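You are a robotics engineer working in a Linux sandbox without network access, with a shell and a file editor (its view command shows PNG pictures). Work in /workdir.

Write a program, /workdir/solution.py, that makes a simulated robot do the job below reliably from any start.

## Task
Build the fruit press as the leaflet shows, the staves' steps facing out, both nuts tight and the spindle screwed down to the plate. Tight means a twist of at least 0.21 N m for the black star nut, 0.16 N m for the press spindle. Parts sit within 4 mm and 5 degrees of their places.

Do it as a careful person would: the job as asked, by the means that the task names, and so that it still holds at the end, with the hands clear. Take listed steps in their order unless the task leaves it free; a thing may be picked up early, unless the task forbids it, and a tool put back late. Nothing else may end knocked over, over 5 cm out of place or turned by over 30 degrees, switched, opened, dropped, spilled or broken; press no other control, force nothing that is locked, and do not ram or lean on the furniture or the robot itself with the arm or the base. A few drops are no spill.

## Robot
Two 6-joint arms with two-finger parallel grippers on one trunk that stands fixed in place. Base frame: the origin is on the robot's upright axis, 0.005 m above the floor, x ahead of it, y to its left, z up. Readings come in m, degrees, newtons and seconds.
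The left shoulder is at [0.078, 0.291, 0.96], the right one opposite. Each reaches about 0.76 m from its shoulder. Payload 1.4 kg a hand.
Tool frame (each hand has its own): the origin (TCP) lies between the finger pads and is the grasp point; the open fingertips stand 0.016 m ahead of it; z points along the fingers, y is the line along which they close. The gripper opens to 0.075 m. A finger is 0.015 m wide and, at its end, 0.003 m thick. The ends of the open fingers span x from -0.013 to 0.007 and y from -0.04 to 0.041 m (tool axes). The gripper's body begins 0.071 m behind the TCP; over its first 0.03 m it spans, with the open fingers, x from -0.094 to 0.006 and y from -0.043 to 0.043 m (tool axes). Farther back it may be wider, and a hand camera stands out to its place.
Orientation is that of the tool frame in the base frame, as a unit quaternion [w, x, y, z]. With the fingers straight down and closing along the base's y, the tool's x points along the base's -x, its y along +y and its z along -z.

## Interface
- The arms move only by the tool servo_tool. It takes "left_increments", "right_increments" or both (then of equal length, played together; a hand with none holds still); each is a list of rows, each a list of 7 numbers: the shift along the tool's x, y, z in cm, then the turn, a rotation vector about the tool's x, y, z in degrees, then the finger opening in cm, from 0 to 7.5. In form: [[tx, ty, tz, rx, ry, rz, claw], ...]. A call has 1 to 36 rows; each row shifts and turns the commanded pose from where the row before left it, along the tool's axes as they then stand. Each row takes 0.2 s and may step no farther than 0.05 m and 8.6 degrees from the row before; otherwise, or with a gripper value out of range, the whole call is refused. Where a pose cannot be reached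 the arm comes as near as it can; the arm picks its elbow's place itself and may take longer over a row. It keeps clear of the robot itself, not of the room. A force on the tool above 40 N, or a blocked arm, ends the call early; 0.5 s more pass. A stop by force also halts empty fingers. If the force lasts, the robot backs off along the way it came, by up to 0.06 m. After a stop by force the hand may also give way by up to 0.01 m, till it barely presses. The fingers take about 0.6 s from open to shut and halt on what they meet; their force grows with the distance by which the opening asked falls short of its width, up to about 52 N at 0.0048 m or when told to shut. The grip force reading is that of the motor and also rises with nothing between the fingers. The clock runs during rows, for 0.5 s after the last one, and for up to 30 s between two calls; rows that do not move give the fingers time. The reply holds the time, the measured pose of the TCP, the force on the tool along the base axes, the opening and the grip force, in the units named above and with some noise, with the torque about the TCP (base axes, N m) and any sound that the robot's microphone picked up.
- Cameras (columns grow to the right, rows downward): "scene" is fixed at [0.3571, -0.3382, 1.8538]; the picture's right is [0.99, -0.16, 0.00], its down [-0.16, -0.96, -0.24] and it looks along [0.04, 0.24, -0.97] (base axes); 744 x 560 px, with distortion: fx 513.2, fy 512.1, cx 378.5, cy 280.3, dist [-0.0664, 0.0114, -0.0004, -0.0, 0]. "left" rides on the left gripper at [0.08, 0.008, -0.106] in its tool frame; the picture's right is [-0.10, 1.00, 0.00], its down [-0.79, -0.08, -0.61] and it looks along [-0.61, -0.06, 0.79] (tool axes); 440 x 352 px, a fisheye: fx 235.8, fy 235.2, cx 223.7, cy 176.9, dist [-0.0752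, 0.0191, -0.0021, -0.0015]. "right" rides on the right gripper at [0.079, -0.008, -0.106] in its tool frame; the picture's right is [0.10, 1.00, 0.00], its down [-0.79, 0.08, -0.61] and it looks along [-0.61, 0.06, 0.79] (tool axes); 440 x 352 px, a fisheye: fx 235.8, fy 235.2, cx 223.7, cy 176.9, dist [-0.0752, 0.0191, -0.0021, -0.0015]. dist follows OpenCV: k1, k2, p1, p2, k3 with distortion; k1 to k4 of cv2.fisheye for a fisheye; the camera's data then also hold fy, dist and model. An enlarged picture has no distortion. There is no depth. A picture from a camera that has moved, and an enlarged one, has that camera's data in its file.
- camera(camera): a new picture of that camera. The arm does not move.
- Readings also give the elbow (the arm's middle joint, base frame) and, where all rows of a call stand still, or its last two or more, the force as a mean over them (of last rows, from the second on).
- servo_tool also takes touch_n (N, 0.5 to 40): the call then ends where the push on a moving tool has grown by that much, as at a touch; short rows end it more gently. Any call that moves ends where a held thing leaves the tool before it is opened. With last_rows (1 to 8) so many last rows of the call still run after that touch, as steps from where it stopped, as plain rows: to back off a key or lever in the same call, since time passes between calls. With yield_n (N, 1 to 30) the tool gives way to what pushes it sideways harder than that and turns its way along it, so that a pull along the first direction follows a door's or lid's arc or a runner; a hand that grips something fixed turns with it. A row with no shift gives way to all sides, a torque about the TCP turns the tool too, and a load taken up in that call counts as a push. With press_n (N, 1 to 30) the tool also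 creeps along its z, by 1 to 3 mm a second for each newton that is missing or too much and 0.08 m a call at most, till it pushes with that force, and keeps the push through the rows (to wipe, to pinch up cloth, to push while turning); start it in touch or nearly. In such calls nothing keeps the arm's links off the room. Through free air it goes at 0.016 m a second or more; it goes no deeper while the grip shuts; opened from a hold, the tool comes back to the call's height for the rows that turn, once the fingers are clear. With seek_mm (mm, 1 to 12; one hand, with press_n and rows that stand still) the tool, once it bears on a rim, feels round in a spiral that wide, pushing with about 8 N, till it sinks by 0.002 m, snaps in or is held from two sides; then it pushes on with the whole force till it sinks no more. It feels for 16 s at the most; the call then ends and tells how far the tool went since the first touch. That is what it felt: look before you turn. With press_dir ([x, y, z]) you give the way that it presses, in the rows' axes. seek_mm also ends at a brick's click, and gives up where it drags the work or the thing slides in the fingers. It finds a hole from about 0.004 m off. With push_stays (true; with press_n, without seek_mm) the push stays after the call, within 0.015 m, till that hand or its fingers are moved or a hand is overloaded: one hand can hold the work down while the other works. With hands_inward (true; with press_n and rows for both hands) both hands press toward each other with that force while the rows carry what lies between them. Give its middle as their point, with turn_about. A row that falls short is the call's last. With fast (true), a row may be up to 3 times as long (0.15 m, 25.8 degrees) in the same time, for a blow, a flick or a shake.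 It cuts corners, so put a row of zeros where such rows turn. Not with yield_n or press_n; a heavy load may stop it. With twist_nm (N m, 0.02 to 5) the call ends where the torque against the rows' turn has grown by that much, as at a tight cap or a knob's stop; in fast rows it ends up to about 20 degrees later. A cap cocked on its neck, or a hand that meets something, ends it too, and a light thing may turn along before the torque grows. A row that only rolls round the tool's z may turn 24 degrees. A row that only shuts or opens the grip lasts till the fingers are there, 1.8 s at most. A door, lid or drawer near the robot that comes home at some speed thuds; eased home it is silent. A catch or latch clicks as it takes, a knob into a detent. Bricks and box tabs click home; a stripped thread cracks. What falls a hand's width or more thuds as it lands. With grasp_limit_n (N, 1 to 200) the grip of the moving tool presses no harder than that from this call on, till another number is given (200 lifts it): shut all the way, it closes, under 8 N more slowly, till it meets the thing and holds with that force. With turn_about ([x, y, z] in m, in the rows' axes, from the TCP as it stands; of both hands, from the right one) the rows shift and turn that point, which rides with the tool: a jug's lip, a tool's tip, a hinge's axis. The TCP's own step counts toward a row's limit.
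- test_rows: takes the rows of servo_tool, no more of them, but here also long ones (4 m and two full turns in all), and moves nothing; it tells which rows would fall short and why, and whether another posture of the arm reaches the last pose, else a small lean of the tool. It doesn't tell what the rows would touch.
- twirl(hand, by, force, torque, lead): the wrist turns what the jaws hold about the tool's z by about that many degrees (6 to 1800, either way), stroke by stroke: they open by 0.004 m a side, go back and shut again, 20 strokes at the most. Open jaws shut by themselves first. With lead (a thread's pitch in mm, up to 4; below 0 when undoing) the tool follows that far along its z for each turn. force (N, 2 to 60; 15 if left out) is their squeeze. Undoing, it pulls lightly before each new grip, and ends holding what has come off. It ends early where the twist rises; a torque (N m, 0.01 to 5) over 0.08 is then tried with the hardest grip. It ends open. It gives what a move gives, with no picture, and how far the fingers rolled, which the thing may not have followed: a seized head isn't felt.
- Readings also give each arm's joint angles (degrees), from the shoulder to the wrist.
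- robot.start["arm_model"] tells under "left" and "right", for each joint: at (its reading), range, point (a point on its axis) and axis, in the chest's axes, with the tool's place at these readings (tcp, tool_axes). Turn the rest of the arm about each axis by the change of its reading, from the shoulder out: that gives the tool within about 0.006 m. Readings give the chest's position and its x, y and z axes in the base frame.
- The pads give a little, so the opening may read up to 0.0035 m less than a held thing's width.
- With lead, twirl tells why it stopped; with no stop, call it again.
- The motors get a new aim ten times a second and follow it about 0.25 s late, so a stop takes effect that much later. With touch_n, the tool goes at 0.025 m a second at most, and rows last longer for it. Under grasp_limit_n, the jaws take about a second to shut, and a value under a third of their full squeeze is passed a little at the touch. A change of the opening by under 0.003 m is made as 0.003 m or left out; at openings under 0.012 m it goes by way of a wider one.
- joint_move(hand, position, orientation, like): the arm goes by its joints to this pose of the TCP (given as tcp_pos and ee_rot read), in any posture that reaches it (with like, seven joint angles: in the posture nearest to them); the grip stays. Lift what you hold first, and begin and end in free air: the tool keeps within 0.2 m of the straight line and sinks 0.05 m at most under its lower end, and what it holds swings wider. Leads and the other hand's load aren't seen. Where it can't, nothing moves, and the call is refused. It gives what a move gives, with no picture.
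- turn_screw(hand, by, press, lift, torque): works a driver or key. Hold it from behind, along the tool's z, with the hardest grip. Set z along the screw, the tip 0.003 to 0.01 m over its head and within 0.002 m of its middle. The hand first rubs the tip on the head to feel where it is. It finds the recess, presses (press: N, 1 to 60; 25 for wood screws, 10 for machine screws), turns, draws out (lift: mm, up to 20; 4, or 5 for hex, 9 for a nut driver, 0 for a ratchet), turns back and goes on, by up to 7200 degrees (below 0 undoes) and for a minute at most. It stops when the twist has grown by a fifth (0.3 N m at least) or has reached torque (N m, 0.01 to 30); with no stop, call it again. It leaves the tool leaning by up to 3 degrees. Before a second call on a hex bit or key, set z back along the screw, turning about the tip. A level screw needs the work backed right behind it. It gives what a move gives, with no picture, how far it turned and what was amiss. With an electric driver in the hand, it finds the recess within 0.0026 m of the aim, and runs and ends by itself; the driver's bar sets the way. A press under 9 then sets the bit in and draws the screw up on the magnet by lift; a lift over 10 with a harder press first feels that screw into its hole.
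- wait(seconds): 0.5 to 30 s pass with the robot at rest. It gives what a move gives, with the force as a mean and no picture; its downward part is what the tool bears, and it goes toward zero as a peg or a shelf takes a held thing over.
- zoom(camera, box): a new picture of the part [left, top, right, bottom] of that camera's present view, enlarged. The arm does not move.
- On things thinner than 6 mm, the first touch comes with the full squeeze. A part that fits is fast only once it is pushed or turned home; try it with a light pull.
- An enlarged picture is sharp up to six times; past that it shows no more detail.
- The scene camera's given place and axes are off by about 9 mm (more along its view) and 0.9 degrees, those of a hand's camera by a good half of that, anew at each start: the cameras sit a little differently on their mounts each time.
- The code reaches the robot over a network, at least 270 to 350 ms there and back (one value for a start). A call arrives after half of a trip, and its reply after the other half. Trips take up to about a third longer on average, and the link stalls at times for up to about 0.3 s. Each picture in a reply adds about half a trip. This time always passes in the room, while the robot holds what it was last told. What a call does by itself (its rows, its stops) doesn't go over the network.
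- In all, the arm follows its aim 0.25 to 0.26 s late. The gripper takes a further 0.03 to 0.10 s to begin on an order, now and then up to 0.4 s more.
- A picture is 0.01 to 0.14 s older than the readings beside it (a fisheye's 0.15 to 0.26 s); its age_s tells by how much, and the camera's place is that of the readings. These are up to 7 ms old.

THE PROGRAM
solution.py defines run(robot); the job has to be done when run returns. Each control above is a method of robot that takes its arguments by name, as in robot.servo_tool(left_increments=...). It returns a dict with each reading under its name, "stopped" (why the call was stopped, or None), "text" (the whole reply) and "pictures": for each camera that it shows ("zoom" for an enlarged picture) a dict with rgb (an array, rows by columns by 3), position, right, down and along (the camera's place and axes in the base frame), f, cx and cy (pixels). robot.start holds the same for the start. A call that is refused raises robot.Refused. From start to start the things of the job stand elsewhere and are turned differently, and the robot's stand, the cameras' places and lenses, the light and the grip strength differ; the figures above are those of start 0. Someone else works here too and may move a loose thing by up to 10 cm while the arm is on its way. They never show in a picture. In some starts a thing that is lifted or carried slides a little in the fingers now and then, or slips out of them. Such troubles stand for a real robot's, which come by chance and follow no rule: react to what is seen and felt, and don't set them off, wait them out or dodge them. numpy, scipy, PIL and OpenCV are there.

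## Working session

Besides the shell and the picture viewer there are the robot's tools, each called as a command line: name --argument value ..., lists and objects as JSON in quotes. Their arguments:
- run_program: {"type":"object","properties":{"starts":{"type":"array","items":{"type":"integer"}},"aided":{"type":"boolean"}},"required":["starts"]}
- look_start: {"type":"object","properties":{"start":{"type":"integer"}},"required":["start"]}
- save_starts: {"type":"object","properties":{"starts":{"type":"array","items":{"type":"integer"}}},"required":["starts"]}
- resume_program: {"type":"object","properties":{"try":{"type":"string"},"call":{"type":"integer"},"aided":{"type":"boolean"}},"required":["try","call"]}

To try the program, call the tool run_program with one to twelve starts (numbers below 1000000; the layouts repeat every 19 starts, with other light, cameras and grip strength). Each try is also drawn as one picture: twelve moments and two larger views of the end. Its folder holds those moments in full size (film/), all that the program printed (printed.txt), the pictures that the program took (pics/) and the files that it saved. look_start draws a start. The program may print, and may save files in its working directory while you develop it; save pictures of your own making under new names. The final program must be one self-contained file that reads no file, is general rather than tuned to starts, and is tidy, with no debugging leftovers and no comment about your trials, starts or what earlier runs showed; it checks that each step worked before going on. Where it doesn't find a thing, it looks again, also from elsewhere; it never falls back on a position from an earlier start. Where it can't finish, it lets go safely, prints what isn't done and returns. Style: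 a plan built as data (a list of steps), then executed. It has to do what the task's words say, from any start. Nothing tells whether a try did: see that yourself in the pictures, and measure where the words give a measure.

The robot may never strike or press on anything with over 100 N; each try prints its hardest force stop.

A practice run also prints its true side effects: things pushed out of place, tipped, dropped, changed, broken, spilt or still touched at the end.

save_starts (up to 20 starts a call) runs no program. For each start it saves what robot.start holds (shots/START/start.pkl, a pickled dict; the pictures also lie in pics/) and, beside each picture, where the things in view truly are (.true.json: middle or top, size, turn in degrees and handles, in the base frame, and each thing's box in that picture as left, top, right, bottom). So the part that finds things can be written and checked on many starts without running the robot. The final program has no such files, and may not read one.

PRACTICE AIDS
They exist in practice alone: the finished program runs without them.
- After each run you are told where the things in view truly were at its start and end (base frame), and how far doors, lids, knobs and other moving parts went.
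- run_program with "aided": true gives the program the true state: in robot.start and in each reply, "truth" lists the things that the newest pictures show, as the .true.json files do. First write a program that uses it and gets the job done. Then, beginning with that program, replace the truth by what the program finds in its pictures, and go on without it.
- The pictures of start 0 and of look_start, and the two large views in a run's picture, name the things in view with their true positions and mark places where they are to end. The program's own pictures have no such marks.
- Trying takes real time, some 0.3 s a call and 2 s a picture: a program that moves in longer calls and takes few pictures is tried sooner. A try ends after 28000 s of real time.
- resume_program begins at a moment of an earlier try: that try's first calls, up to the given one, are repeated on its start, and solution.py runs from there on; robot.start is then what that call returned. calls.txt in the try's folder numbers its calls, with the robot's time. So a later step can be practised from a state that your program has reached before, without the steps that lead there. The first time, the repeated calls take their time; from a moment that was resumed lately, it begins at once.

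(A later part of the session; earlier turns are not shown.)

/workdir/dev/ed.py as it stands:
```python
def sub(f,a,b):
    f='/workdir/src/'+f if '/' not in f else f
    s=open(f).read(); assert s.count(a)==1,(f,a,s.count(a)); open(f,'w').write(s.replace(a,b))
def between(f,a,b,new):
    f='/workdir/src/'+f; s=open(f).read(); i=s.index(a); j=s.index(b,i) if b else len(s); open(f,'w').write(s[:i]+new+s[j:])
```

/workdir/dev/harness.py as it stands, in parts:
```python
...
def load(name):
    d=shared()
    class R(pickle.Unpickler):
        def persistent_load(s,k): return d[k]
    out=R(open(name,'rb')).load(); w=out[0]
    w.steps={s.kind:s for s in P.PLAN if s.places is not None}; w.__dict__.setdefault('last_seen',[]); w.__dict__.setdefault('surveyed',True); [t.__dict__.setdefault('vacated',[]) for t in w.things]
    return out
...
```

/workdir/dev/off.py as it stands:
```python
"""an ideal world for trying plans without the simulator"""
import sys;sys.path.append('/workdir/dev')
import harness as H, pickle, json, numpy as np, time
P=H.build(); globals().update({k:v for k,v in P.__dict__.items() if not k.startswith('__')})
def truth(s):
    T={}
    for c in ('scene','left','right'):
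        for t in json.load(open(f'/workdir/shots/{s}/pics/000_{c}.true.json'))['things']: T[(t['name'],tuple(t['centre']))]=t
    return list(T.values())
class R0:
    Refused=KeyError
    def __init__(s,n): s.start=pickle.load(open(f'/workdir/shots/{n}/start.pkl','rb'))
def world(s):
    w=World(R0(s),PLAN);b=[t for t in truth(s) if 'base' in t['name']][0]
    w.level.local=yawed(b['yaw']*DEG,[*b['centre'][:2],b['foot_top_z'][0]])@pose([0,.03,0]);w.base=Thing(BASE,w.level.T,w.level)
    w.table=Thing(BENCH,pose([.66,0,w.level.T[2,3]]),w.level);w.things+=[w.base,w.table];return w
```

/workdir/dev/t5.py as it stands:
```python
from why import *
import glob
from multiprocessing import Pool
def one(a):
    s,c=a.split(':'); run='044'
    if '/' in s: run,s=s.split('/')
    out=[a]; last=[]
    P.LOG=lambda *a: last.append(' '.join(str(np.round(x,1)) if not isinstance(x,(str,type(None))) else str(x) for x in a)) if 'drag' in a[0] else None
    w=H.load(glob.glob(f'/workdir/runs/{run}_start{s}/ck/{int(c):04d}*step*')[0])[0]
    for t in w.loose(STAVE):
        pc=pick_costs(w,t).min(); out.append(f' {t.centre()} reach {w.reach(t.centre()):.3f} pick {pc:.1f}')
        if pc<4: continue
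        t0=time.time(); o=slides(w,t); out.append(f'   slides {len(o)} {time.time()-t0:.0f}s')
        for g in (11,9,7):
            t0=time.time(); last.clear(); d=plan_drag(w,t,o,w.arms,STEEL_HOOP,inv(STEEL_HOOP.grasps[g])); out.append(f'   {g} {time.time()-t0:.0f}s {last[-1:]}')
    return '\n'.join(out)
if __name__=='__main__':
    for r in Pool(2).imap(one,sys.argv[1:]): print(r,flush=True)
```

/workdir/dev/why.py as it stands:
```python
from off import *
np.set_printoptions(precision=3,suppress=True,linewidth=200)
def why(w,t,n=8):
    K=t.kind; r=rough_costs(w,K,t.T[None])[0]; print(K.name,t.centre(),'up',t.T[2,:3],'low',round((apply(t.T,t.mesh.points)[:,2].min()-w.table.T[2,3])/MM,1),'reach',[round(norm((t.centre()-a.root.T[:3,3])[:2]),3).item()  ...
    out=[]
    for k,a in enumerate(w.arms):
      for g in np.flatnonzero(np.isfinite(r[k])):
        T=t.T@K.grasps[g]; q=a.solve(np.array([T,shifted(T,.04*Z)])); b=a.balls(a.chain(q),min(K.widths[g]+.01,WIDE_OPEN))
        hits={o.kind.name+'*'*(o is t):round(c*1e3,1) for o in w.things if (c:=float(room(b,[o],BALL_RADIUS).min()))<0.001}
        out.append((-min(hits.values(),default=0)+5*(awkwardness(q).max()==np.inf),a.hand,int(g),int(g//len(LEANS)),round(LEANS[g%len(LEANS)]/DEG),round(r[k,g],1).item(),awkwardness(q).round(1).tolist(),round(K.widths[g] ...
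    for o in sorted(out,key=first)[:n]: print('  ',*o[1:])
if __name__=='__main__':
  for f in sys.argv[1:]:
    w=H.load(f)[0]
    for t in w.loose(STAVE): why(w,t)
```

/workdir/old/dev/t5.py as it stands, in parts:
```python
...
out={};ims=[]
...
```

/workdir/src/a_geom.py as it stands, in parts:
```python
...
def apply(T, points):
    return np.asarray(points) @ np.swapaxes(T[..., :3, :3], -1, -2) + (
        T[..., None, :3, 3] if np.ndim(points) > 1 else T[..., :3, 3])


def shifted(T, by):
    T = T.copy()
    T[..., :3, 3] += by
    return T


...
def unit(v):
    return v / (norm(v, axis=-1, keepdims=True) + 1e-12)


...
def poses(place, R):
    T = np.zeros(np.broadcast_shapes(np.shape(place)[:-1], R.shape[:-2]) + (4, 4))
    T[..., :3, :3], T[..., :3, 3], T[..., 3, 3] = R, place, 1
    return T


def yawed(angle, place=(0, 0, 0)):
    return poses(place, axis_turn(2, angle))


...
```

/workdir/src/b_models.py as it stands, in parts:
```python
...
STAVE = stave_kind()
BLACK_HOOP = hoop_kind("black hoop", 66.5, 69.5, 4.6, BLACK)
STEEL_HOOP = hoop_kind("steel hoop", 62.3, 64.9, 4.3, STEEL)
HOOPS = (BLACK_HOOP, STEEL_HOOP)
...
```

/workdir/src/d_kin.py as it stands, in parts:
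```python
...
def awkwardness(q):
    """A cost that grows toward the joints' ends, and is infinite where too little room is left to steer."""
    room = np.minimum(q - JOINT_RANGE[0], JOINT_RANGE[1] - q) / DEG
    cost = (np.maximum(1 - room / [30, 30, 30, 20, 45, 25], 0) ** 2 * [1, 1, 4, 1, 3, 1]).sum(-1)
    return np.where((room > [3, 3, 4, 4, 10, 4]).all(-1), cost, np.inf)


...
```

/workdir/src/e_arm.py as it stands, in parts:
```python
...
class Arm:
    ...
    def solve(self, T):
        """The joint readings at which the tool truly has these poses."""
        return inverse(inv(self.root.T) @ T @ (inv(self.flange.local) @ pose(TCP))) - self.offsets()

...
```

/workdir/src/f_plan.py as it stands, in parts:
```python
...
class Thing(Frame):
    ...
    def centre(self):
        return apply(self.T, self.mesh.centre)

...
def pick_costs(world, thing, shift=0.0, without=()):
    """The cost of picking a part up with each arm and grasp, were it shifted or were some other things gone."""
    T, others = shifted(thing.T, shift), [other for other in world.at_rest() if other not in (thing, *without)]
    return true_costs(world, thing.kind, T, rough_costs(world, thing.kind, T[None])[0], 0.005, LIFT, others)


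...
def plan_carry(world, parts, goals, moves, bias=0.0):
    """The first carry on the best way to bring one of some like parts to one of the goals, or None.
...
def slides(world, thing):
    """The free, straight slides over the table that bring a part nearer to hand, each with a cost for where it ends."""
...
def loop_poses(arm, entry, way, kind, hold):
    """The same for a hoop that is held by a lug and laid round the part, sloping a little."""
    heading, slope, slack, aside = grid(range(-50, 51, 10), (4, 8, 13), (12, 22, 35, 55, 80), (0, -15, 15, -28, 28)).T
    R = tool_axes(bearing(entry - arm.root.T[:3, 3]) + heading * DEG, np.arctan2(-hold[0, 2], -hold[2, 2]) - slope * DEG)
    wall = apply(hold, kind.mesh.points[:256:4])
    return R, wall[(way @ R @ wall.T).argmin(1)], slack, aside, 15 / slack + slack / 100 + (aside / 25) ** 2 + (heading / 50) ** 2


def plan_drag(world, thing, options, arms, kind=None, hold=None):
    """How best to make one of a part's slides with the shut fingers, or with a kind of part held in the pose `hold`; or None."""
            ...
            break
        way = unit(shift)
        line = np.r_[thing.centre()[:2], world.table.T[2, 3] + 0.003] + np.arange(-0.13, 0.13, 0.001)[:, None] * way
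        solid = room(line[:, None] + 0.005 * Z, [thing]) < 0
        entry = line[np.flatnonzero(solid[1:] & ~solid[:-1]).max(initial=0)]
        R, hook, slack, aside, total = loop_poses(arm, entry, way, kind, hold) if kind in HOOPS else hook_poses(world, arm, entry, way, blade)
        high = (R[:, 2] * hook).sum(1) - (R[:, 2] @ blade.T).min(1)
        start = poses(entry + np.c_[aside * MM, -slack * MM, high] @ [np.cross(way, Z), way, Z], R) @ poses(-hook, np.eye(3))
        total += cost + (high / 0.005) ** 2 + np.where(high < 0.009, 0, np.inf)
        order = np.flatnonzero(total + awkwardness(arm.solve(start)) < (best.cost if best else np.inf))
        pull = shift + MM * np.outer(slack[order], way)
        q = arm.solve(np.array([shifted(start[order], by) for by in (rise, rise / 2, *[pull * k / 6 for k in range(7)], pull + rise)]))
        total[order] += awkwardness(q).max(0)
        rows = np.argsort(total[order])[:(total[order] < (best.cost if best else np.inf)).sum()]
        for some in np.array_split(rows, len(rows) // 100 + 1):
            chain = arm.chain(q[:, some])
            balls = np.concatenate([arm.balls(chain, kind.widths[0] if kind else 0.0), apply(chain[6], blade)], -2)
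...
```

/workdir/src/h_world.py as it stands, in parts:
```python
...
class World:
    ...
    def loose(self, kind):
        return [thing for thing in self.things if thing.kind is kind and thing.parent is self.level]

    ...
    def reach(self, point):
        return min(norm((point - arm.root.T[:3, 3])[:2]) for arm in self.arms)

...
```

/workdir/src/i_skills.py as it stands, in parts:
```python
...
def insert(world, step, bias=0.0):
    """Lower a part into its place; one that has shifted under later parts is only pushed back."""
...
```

```bash
cd /workdir/dev; cat > /tmp/t6.py <<'EOF'
import sys; sys.path.insert(0,'/workdir/dev')
from why import *
import glob
K=STEEL_HOOP; w=H.load(glob.glob('/workdir/runs/044_start27/ck/0689*step*')[0])[0]; t=w.loose(STAVE)[0]
o=slides(w,t); print(o[:3]); hold=inv(K.grasps[11]); way=unit(o[0][1]); entry=t.T[:3,3]-way*.01+.003*Z
blade=apply(hold,K.mesh.points)
for arm in w.arms:
    R,hook,slack,aside,total=loop_poses(arm,entry,way,K,hold)
    high = (R[:, 2] * hook).sum(1) - (R[:, 2] @ blade.T).min(1)
    start = poses(entry + np.c_[aside * MM, -slack * MM, high] @ [np.cross(way, Z), way, Z], R) @ poses(-hook, np.eye(3))
    q=arm.solve(start); print((high<.009).sum(), np.isfinite(awkwardness(q)).sum(), q[412]/DEG, start[412])
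print(plan_drag(w,t,o,w.arms,K,hold))
EOF
python /tmp/t6.py
```

```text
[(np.float64(0.6625299556697928), array([-0.104,  0.06 ,  0.   ])), (np.float64(0.6953750461165388), array([-0.113,  0.041,  0.   ])), (np.float64(0.7847220395030914), array([-0.08 ,  0.139,  0.   ]))]
750 0 [-21.774  82.814  19.543  43.911   1.256   0.521] [[-0.761  0.397  0.513  0.726]
 [ 0.329  0.918 -0.222  0.028]
 [-0.559  0.    -0.829  0.779]
 [ 0.     0.     0.     1.   ]]
600 0 [23.405 82.567 19.706 41.825  2.34   3.169] [[-0.779 -0.342  0.526  0.725]
 [-0.283  0.94   0.191 -0.03 ]
 [-0.559  0.    -0.829  0.779]
 [ 0.     0.     0.     1.   ]]
None
```

```bash
cd /workdir/dev; sed -i 's/for g in (11,9,7)/for g in (13,14,16)/' t5.py; time python t5.py 27:689 2022:711 37:743 1018:743 1018:853 26:546 44:544 140:675 | sed 's/  */ /g; s/drag//; s/steel hoop//'
```

```text
27:689
 [ 0.808 -0.025 0.782] reach 0.793 pick inf
 slides 71 2s
 13 1s []
 14 2s []
 16 7s ['  left  14.9 9.3 [-46. 38.6 0. ] 7.1 12 -15 [-26.6 75.6 44.4 2. -10.9 -7.9]']
2022:711
 [ 0.812 -0.017 0.782] reach 0.792 pick inf
 slides 71 2s
 13 1s []
 14 2s []
 16 6s ['  left  13.8 8.9 [-69.3 40. 0. ] 6.0 12 0 [-26. 75.9 44. 2. -10.8 -7.7]']
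37:743
 [ 0.802 -0.063 0.776] reach 0.773 pick inf
 slides 47 1s
 13 3s []
 14 4s []
 16 6s []
1018:743
 [0.763 0.038 0.793] reach 0.752 pick inf
 slides 68 2s
 13 3s ['  left  7.1 4.1 [-30. 52. 0.] 4.4 12 0 [-14. 66.2 54.8 17.1 11.8 7.1]']
 14 1s ['  left  4.0 0.4 [-64.3 76.6 0. ] 7.1 12 0 [-17.7 62.3 60.3 13.5 2. -2.7]']
 16 13s []
1018:853
 [0.636 0.044 0.759] reach 0.632 pick inf
 slides 1 1s
 13 0s []
 14 0s []
 16 0s []
26:546
 [ 0.788 -0.032 0.778] reach 0.767 pick inf
 slides 33 1s
 13 4s []
 14 3s []
 16 6s ['  right  15.0 9.5 [-23. -19.3 0. ] 5.7 12 -15 [ 7.5 74.9 45.2 5.3 -36.6 -22.2]']
 [0.832 0.243 0.778] reach 0.775 pick inf
 slides 55 2s
 13 0s ['  left  2.2 0.4 [-76.6 64.3 0. ] 2.4 12 0 [-2.1 71.7 53.4 4.4 0.6 3. ]']
 14 0s ['  left  2.8 0.4 [-76.6 64.3 0. ] 4.8 12 0 [-2.1 69.7 56.1 1.6 0.7 2.9]']
 16 1s ['  left  3.4 0.3 [-88.6 -15.6 0. ] 6.5 12 0 [-1.7 67.2 63.4 -9.5 9.1 7.7]']
44:544
 [ 0.807 -0.146 0.794] reach 0.763 pick inf
 slides 32 1s
 13 0s ['  right  3.4 1.0 [-50. 0. 0.] 3.5 12 0 [13.1 65.5 56.5 11.7 1.6 -2. ]']
 14 0s ['  right  3.1 1.0 [-50. 0. 0.] 4.0 12 0 [ 9.9 62.9 65.7 -0.3 -8.6 -10.3]']
 16 4s []
 [ 0.827 -0.342 0.794] reach 0.767 pick inf
 slides 2 0s
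 13 0s []
 14 0s []
 16 0s []
140:675
 [ 0.865 -0.095 0.793] reach 0.823 pick inf
 slides 55 1s
 13 0s []
 14 0s []
 16 1s []
 [0.82 0.211 0.793] reach 0.766 pick inf
 slides 36 1s
 13 1s []
 14 1s ['  left  3.6 1.1 [-47.9 131.6 0. ] 4.0 12 15 [-2.3 71.8 53.4 -1.9 2.4 4.1]']
 16 0s ['  left  2.8 0.4 [-64.3 76.6 0. ] 2.4 22 28 [ 1.3 72.7 61.7 -22.1 15.6 8.6]']
 [0.909 0.179 0.793] reach 0.859 pick inf
 slides 41 1s
 13 0s []
 14 0s []
 16 0s []
 [ 0.75 -0.006 0.767] reach 0.742 pick inf
 slides 21 0s
 13 1s []
 14 2s []
 16 2s []
real	0m50.514s
user	1m28.805s
sys	0m3.933s
```

```bash
cd /workdir/dev; python - <<'EOF'
from ed import *
sub('f_plan.py','(4, 8, 13), (12, 22, 35, 55, 80)','(4, 8, 12, 16, 20), (9, 14, 22, 35, 55, 80)')
sub('f_plan.py','high < 0.009','high < 0.011')
sub('/workdir/dev/t5.py','(13,14,16)','(15,17,18)')
sub('/workdir/dev/t5.py',"{last[-1:]}')","""{last[-1:]}')
            for K in HOOPS if d else ():
                bias=np.full((2,len(K.grasps)),np.inf); bias[w.arms.index(d.arm),[g,g+19]]=0; P.LOG,keep=(lambda *a:out.append('       '+str(a[1:3])+str(len(a[3])-1))),P.LOG
                plan_carry(w,w.loose(K),(shifted(d.start,d.rise)@inv(K.grasps[g]))@yawed(np.array([0,np.pi])),[],bias.ravel()); P.LOG=keep""")
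EOF
time python t5.py 27:689 2022:711 37:743 1018:743 26:546 140:675 | sed 's/  */ /g; s/drag//; s/np.float64//; s/steel hoop/S/; s/black hoop/B/' | grep -v "slides"
```

```text
27:689
 [ 0.808 -0.025 0.782] reach 0.793 pick inf
 15 5s []
 17 11s ['  left S 13.4 7.9 [-61.3 51.4 0. ] 8.6 14 -15 [-26.7 74.4 47.4 -2.8 -11.4 -7.3]']
 ('S', (10.99))3
 18 3s ['  left S 5.7 0.7 [-112.8 41. 0. ] 8.3 14 0 [-27. 73.8 47.9 -4.7 -12.1 -7.2]']
 ('S', (11.61))2
2022:711
 [ 0.812 -0.017 0.782] reach 0.792 pick inf
 15 6s []
 17 3s ['  left S 6.8 2.1 [-86.6 50. 0. ] 7.4 14 -15 [-27.6 74.4 47.6 -3. -12.5 -7.9]']
 ('S', (7.94))2
 18 2s ['  left S 5.6 0.7 [-112.8 41. 0. ] 8.3 14 0 [-27. 73.7 48.4 -5.2 -12.3 -7.2]']
 ('S', (8.08))2
37:743
 [ 0.802 -0.063 0.776] reach 0.773 pick inf
 15 7s []
 17 12s []
 18 12s []
1018:743
 [0.763 0.038 0.793] reach 0.752 pick inf
 15 1s ['  left S 3.3 0.3 [-103.4 37.6 0. ] 6.6 22 0 [-19.9 62.4 60.1 10.5 0.3 -4.4]']
 17 2s ['  left S 3.8 0.3 [-103.4 37.6 0. ] 8.2 35 0 [-19.9 61.8 64.9 -1.6 0.2 -4.4]']
 18 24s []
26:546
 [ 0.788 -0.032 0.778] reach 0.767 pick inf
 15 6s []
 17 10s ['  right S 13.3 9.3 [-25.7 -30.6 0. ] 6.6 14 0 [ 7.9 72.8 50.1 -1.1 -37.6 -19.9]']
 18 10s ['  right S 14.2 9.3 [-25.7 -30.6 0. ] 8.2 14 0 [ 7.9 71.9 51.4 -3.8 -38.4 -18.5]']
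 ('S', (12.52))2
 [0.832 0.243 0.778] reach 0.775 pick inf
 15 1s ['  left S 3.8 0.4 [-76.6 64.3 0. ] 7.2 14 0 [-2.2 68.6 57.3 -0.4 0.7 2.8]']
 ('S', (5.81))2
 17 2s ['  left S 3.7 0.3 [-90. 0. 0.] 7.4 14 0 [ -1.4 66.6 65.2 -13.8 9.9 7.4]']
 ('S', (6.07))2
 18 2s ['  left S 4.3 0.3 [-88.6 15.6 0. ] 8.3 14 0 [ -0.6 65.9 65.8 -15.6 11. 7.4]']
 ('S', (6.27))2
140:675
 [ 0.865 -0.095 0.793] reach 0.823 pick inf
 15 1s []
 17 4s []
 18 6s []
 [0.82 0.211 0.793] reach 0.766 pick inf
 15 1s ['  left S 2.9 0.4 [-64.3 76.6 0. ] 2.4 22 28 [ 1. 73.6 54.2 -9.3 14.4 10.2]']
 ('S', (6.67))3
 17 1s ['  left S 2.8 0.4 [-64.3 76.6 0. ] 2.4 22 28 [ 1.7 73.4 66.4 -33.8 16.6 6.7]']
 18 1s ['  left S 2.8 0.4 [-64.3 76.6 0. ] 2.4 22 28 [ 2. 75.5 68.9 -44.6 17.3 4.8]']
 [0.909 0.179 0.793] reach 0.859 pick inf
 15 0s []
 17 1s []
 18 1s []
 [ 0.75 -0.006 0.767] reach 0.742 pick inf
 15 3s []
 17 4s []
 18 5s []
real	1m23.976s
user	2m37.446s
sys	0m6.492s
```

```bash
cd /workdir/dev; cat > /tmp/t6.py <<'EOF'
import sys; sys.path.insert(0,'/workdir/dev')
from why import *
import glob
for s,cs in ((1018,(148,346,743)),(37,(152,348)),(2022,(236,))):
  for c in cs:
    w=H.load(glob.glob(f'/workdir/runs/044_start{s}/ck/{c:04d}*step*')[0])[0]
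    t=max(w.loose(STAVE),key=lambda t:w.reach(t.centre())); print(s,c,w.base.T[:3,3],pick_costs(w,t).min()); why(w,t,2)
EOF
python /tmp/t6.py; cd ..; for s in 1018 37 2022; do ./lr 044_start$s 100 1000 | grep "base shift \[0\|pull" | cut -c1-90 | head -14; done
```

```text
1018 148 [ 0.697 -0.114  0.746] inf
stave [0.762 0.038 0.792] up [0. 0. 1.] low 0.0 reach [0.752, 0.784] [5 0] [4.253   inf]
   left 604 31 66 6.5 [2.5, inf] 18 {}
   left 624 32 72 5.3 [1.3, 1.5] 18 {'rack': -7.2}
1018 346 [ 0.605 -0.11   0.747] inf
stave [0.762 0.038 0.792] up [0. 0. 1.] low 0.0 reach [0.752, 0.784] [3 0] [4.324   inf]
   left 624 32 72 5.5 [1.5, 1.7] 18 {'base': -1.8, 'rack': -7.2}
   left 225 11 72 6.3 [2.3, 2.6] 28 {'rack': -7.8, 'stave': -5.3}
1018 743 [ 0.605 -0.111  0.747] inf
stave [0.763 0.038 0.793] up [0. 0. 1.] low 0.0 reach [0.752, 0.784] [3 0] [4.33  inf]
   left 624 32 72 5.5 [1.5, 1.8] 18 {'base': -1.6, 'rack': -7.2}
   left 225 11 72 6.3 [2.3, 2.7] 28 {'rack': -7.8}
37 152 [ 0.672 -0.154  0.729] inf
stave [ 0.801 -0.062  0.775] up [0. 0. 1.] low 0.0 reach [0.832, 0.774] [0 0] [inf inf]
37 348 [ 0.63  -0.189  0.73 ] inf
stave [ 0.801 -0.062  0.775] up [0. 0. 1.] low 0.0 reach [0.831, 0.773] [0 0] [inf inf]
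2022 236 [ 0.582 -0.149  0.735] inf
stave [ 0.812 -0.017  0.781] up [0. 0. 1.] low 0.0 reach [0.815, 0.793] [0 0] [inf inf]
148 base shift [0. 0. 0.] 208.75 0
255 pull 2 50.14 24.8 [-49.59 7.92 0.23 0.38 -0.13 0.37]
256 pull 5 28.48 24.8 [-27.88 7.26 -0.93 -0.83 5.15 0.75]
257 pull 8 22.48 24.8 [-21.86 7.12 -1.44 -0.6 4.26 0.83]
258 pull 11 20.82 24.8 [-20.19 7.07 -1.64 -0.36 3.65 0.82]
259 pull 14 14.00 24.8 [-13.41 6.38 -1.62 -0.24 2.69 0.7 ]
260 pull 17 10.93 24.8 [-10.34 6.22 -1.69 0.1 1.92 0.66]
261 pull 20 4.6 24.8 [-4.07 5.28 -1.95 0.36 1.11 0.55]
262 pull 23 -0.89 24.8 [1.39 4.62 -1.72 0.56 0.05 0.34]
280 pull 2 50.30 24.8 [-50.03 5.27 0.05 -0.24 -0.05 0.02]
281 pull 5 25.49 24.8 [-25.2 4.16 -0.91 -0. 4.59 0.13]
282 pull 8 19.62 24.8 [-19.33 3.79 -1.08 -0.14 3.48 0.38]
283 pull 11 15.66 24.8 [-15.38 3.49 -1.15 -0.17 2.81 0.55]
284 pull 14 10.18 24.8 [-9.97 2.6 -1.15 -0.06 1.97 0.75]
152 base shift [0. 0. 0.] 110.79 0
261 pull 2 32.58 24.6 [-18.64 -26.73 -0.12 0.53 -0.28 -0. ]
262 pull 5 25.90 24.6 [-14.04 -21.77 -1.14 -3.05 3.53 -2.48]
263 pull 8 21.55 24.6 [-10.57 -18.87 -1.08 -2.34 2.98 -2.76]
264 pull 11 19.06 24.6 [-8.35 -17.37 -0.98 -1.81 2.3 -3.03]
265 pull 14 15.25 24.6 [-5.57 -14.65 -1.14 -1.19 1.46 -3.2 ]
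266 pull 17 13.04 24.6 [-3.85 -13.15 -1.33 -0.71 1.14 -3.06]
267 pull 20 9.55 24.6 [-0.86 -10.96 -1.08 -0.56 0.54 -3.31]
268 pull 23 4.87 24.9 [2.58 -7.63 -0.21 0.22 -0.49 -3.07]
284 pull 2 34.09 24.9 [-18.59 -28.58 0.63 0.32 -0.21 0.11]
285 pull 5 20.31 25.1 [-10.63 -17.34 0.18 -1.18 2.66 -2.95]
286 pull 8 18.65 24.9 [-9.41 -16.15 -0.18 -0.77 2.35 -3.23]
287 pull 11 17.10 24.9 [-7.98 -15.25 -0.31 -0.46 2.05 -3.45]
288 pull 14 13.99 24.9 [-5.68 -13.05 -0.47 -0.12 1.88 -3.75]
236 base shift [0. 0. 0.] 53.62 0
299 base shift [0. 0. 0.] 53.80 0
351 base shift [0. 0. 0.] 53.76 0
414 base shift [0. 0. 0.] 53.50 0
478 base shift [0. 0. 0.] 57.52 0
541 base shift [0. 0. 0.] 57.40 0
624 base shift [0. 0. 0.] 57.29 0
711 base shift [0. 0. 0.] 51.52 0
793 base shift [0. 0. 0.] 51.49 0
828 pull 2 34.36 24.9 [-18.17 -29.18 -0.09 0.13 0.08 0.16]
829 pull 5 23.09 24.9 [-11.55 -20. -0.25 -2. 2.45 -1.32]
830 pull 8 18.21 24.9 [-8. -16.44 -0.21 -1.43 1.91 -1.68]
831 pull 11 13.55 24.9 [-4.81 -12.91 -0.39 -1.03 1.53 -1.79]
832 pull 14 13.36 24.9 [-4.68 -12.76 -0.38 -0.75 1.17 -1.71]
```

```bash
cd /workdir; ls; wc -l src/*.py; cat src/k_reach.py
```

```text
dev
fz
lg
lr
mont.py
mt.py
old
ov.py
pics
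runs
shots
solution.py
src
start0
tab.py
tab2.py
tr
v
versions
   205 src/a_geom.py
   174 src/b_models.py
   438 src/c_vision.py
    83 src/d_kin.py
   273 src/e_arm.py
   384 src/f_plan.py
   105 src/g_find.py
   382 src/h_world.py
   343 src/i_skills.py
   129 src/j_screw.py
   119 src/k_reach.py
   102 src/z_main.py
  2737 total


# ---------------------------------------------------------------- parts that the hands can't get at

RAKE_GRASPS = [4, 7, 10, 12, len(PLATE.grasps) // 2 + 4, len(PLATE.grasps) // 2 + 8]


def pull_base(world, shift, crowd):
    """Clear the way and pull the base nearer by its spout, in short strokes."""
    base, parts = world.base, movable(world)
    others = [thing for thing in world.things if thing not in (base, *parts) and thing.kind is not CUP]
    costs = true_costs(world, BASE, base.T, rough_costs(world, BASE, base.T[None])[0], 0.005, [*LIFT, pose(shift)], others)
    if costs.min() == np.inf:
        return
    k, number = np.unravel_index((costs - np.tile(LEANS, 2)).argmin(), costs.shape)
    arm, strokes = world.arms[k], 1 + int(norm(shift) / 0.055)
    q = arm.solve(poses(grid((0, 0.5, 1), (0, 0.04)) @ [shift, Z], np.eye(3)) @ base.T @ BASE.grasps[number])
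    for thing in sorted(parts, key=lambda thing: world.reach(thing.centre())):
        if thing in crowd or clearance(arm, q, [thing], 0.045).min() < 0.004:
            set_aside(world, thing, [apply(base.T, -0.1 * Y) + shift])
    world.make_way(world.other(arm))
    for _ in range(strokes):
        reach_for(world, arm, base, number)
        tug(world, arm, shift / strokes)


def tug(world, arm, shift):
    """Pinch the base, pull with no more force than it takes, and let go."""
    base, opening, goal = world.base, arm.opening, shifted(arm.tool.T, shift)
    arm.grip(0)
    for force in range(2, 25, 3):
        rest = (goal - arm.tool.T)[:3, 3] @ unit(shift)
        LOG("  pull", force, rest / MM, arm.width / MM, arm.miss(goal, (0, 0, 0)) / np.repeat([MM, DEG], 3))  # DEV
        if rest < 0.004 or not grasps_that_fit(arm, BASE).any():
            break
        path = arm.toward(np.array([shifted(goal, -back * unit(shift)) for back in np.linspace(rest, 0.001, 16)]))
        arm.follow(path, False, np.array([arm.strain(force * unit(shift), (0, 0, 0), q) for q in path]))
    base.put(shifted(base.T, (shift + (arm.tool.T - goal)[:3, 3]) * (1, 1, 0)), world.level)
    arm.relax()
    arm.grip(opening)
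    arm.lift()
    see(world, [arm.eye, world.eye], base, 6, 5)


def drag(world, thing, plan):
    """Lower the shut fingers or the held plate behind a part, and draw it over the table."""
    arm, before = plan.arm, thing.centre()
    world.make_way(world.other(arm))
    arm.grip(0)
    world.move(arm, arm.solve(shifted(plan.start, 0.04 * Z)))
    see(world, [arm.eye, world.eye], thing)
    start = shifted(plan.start, thing.centre() - before)
    arm.settle(shifted(start, 0.025 * Z), tolerance((1.5, 1.5, 4), 5), plan.hook, 5)
    arm.glide(start, 0.004)
    arm.settle(start, tolerance((4, 4, 1.5), 6), plan.hook, 3)
    end = shifted(start, plan.slack + plan.shift)
    arm.glide(shifted(end, -0.005 * Z), 0.003, learn=False)
    thing.put(shifted(thing.T, plan.shift), world.level)
    arm.glide(shifted(end, -0.8 * plan.slack), 0.003, learn=False)
    arm.lift()
    see(world, [arm.eye, world.eye], thing, 9, 15)


def drag_near(world, thing, arms, limit):
    """Drag a part, while there is a way that costs less than `limit`; gives whether it can then be picked up."""
    for _ in range(4):
        plan = plan_drag(world, thing, slides(world, thing), arms, arms[0].held and arms[0].held.local)
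        if plan is None or plan.cost > limit:
            return False
        drag(world, thing, plan)
        if pick_costs(world, thing).min() < np.inf:
            return True
    return False


def rake_near(world, thing):
    """Draw a far part near with the plate, held by its stem; gives whether there was a way to try."""
    options = slides(world, thing)
    plans = [(plan_drag(world, thing, options, world.arms, inv(PLATE.grasps[number])), number) for number in RAKE_GRASPS]
    for plan, number in sorted(filter(first, plans), key=lambda option: option[0].cost + PLATE.costs[option[1]] / 5):
        bias = np.full((2, len(PLATE.grasps)), np.inf)
        bias[world.arms.index(plan.arm), number + len(LEANS) * np.arange(len(ROUND))] = 0
        goals = shifted(plan.start, 0.04 * Z) @ inv(PLATE.grasps[number]) @ yawed(np.array(ROUND) * DEG)
        if plan_carry(world, world.loose(PLATE), goals, [], bias.ravel()):
            take(world, PLATE, goals, [], bias.ravel())
            drag_near(world, thing, [plan.arm], np.inf)
            put_down(world, plan.arm, shun=[thing.centre()])
            return True
    return False


def draw_near(world, thing):
    """Bring a part nearer with the fingers or with the plate; gives whether there was a way to try."""
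    before = thing.centre()
    if drag_near(world, thing, world.arms, 6) or (thing.kind is not PLATE and world.loose(PLATE) and rake_near(world, thing)):
        return True
    return drag_near(world, thing, world.arms, np.inf) or norm(thing.centre() - before) > 0.01


def free_part(world, thing, plan_for):
    """Drag a part nearer if it can't be picked up; move what else keeps `plan_for` from finding a carry."""
    near = pick_costs(world, thing).min() < np.inf
    gaps = {other: cdist(other.skin(), thing.skin()).min() for kind in world.steps for other in world.loose(kind) if other is not thing}
    for other in sorted(gaps, key=gaps.get):
        if (near or pick_costs(world, thing, without=[other]).min() < 6) and pick_costs(world, other).min() < np.inf:
            world.things.remove(other)
            carry = plan_for([thing])
            world.things.append(other)
            if carry:
                return set_aside(world, other, [thing.centre(), carry.to[:3, 3]])
    if draw_near(world, thing):
        return None
    for other in sorted((other for other in gaps if gaps[other] < 0.12), key=gaps.get):
        if pick_costs(world, other).min() < np.inf:
            return set_aside(world, other, [thing.centre()])
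        if draw_near(world, other):
            return None
    world.forget(thing)
    raise Hopeless(f"no hand can bring the {thing.kind.name} to its place")
```

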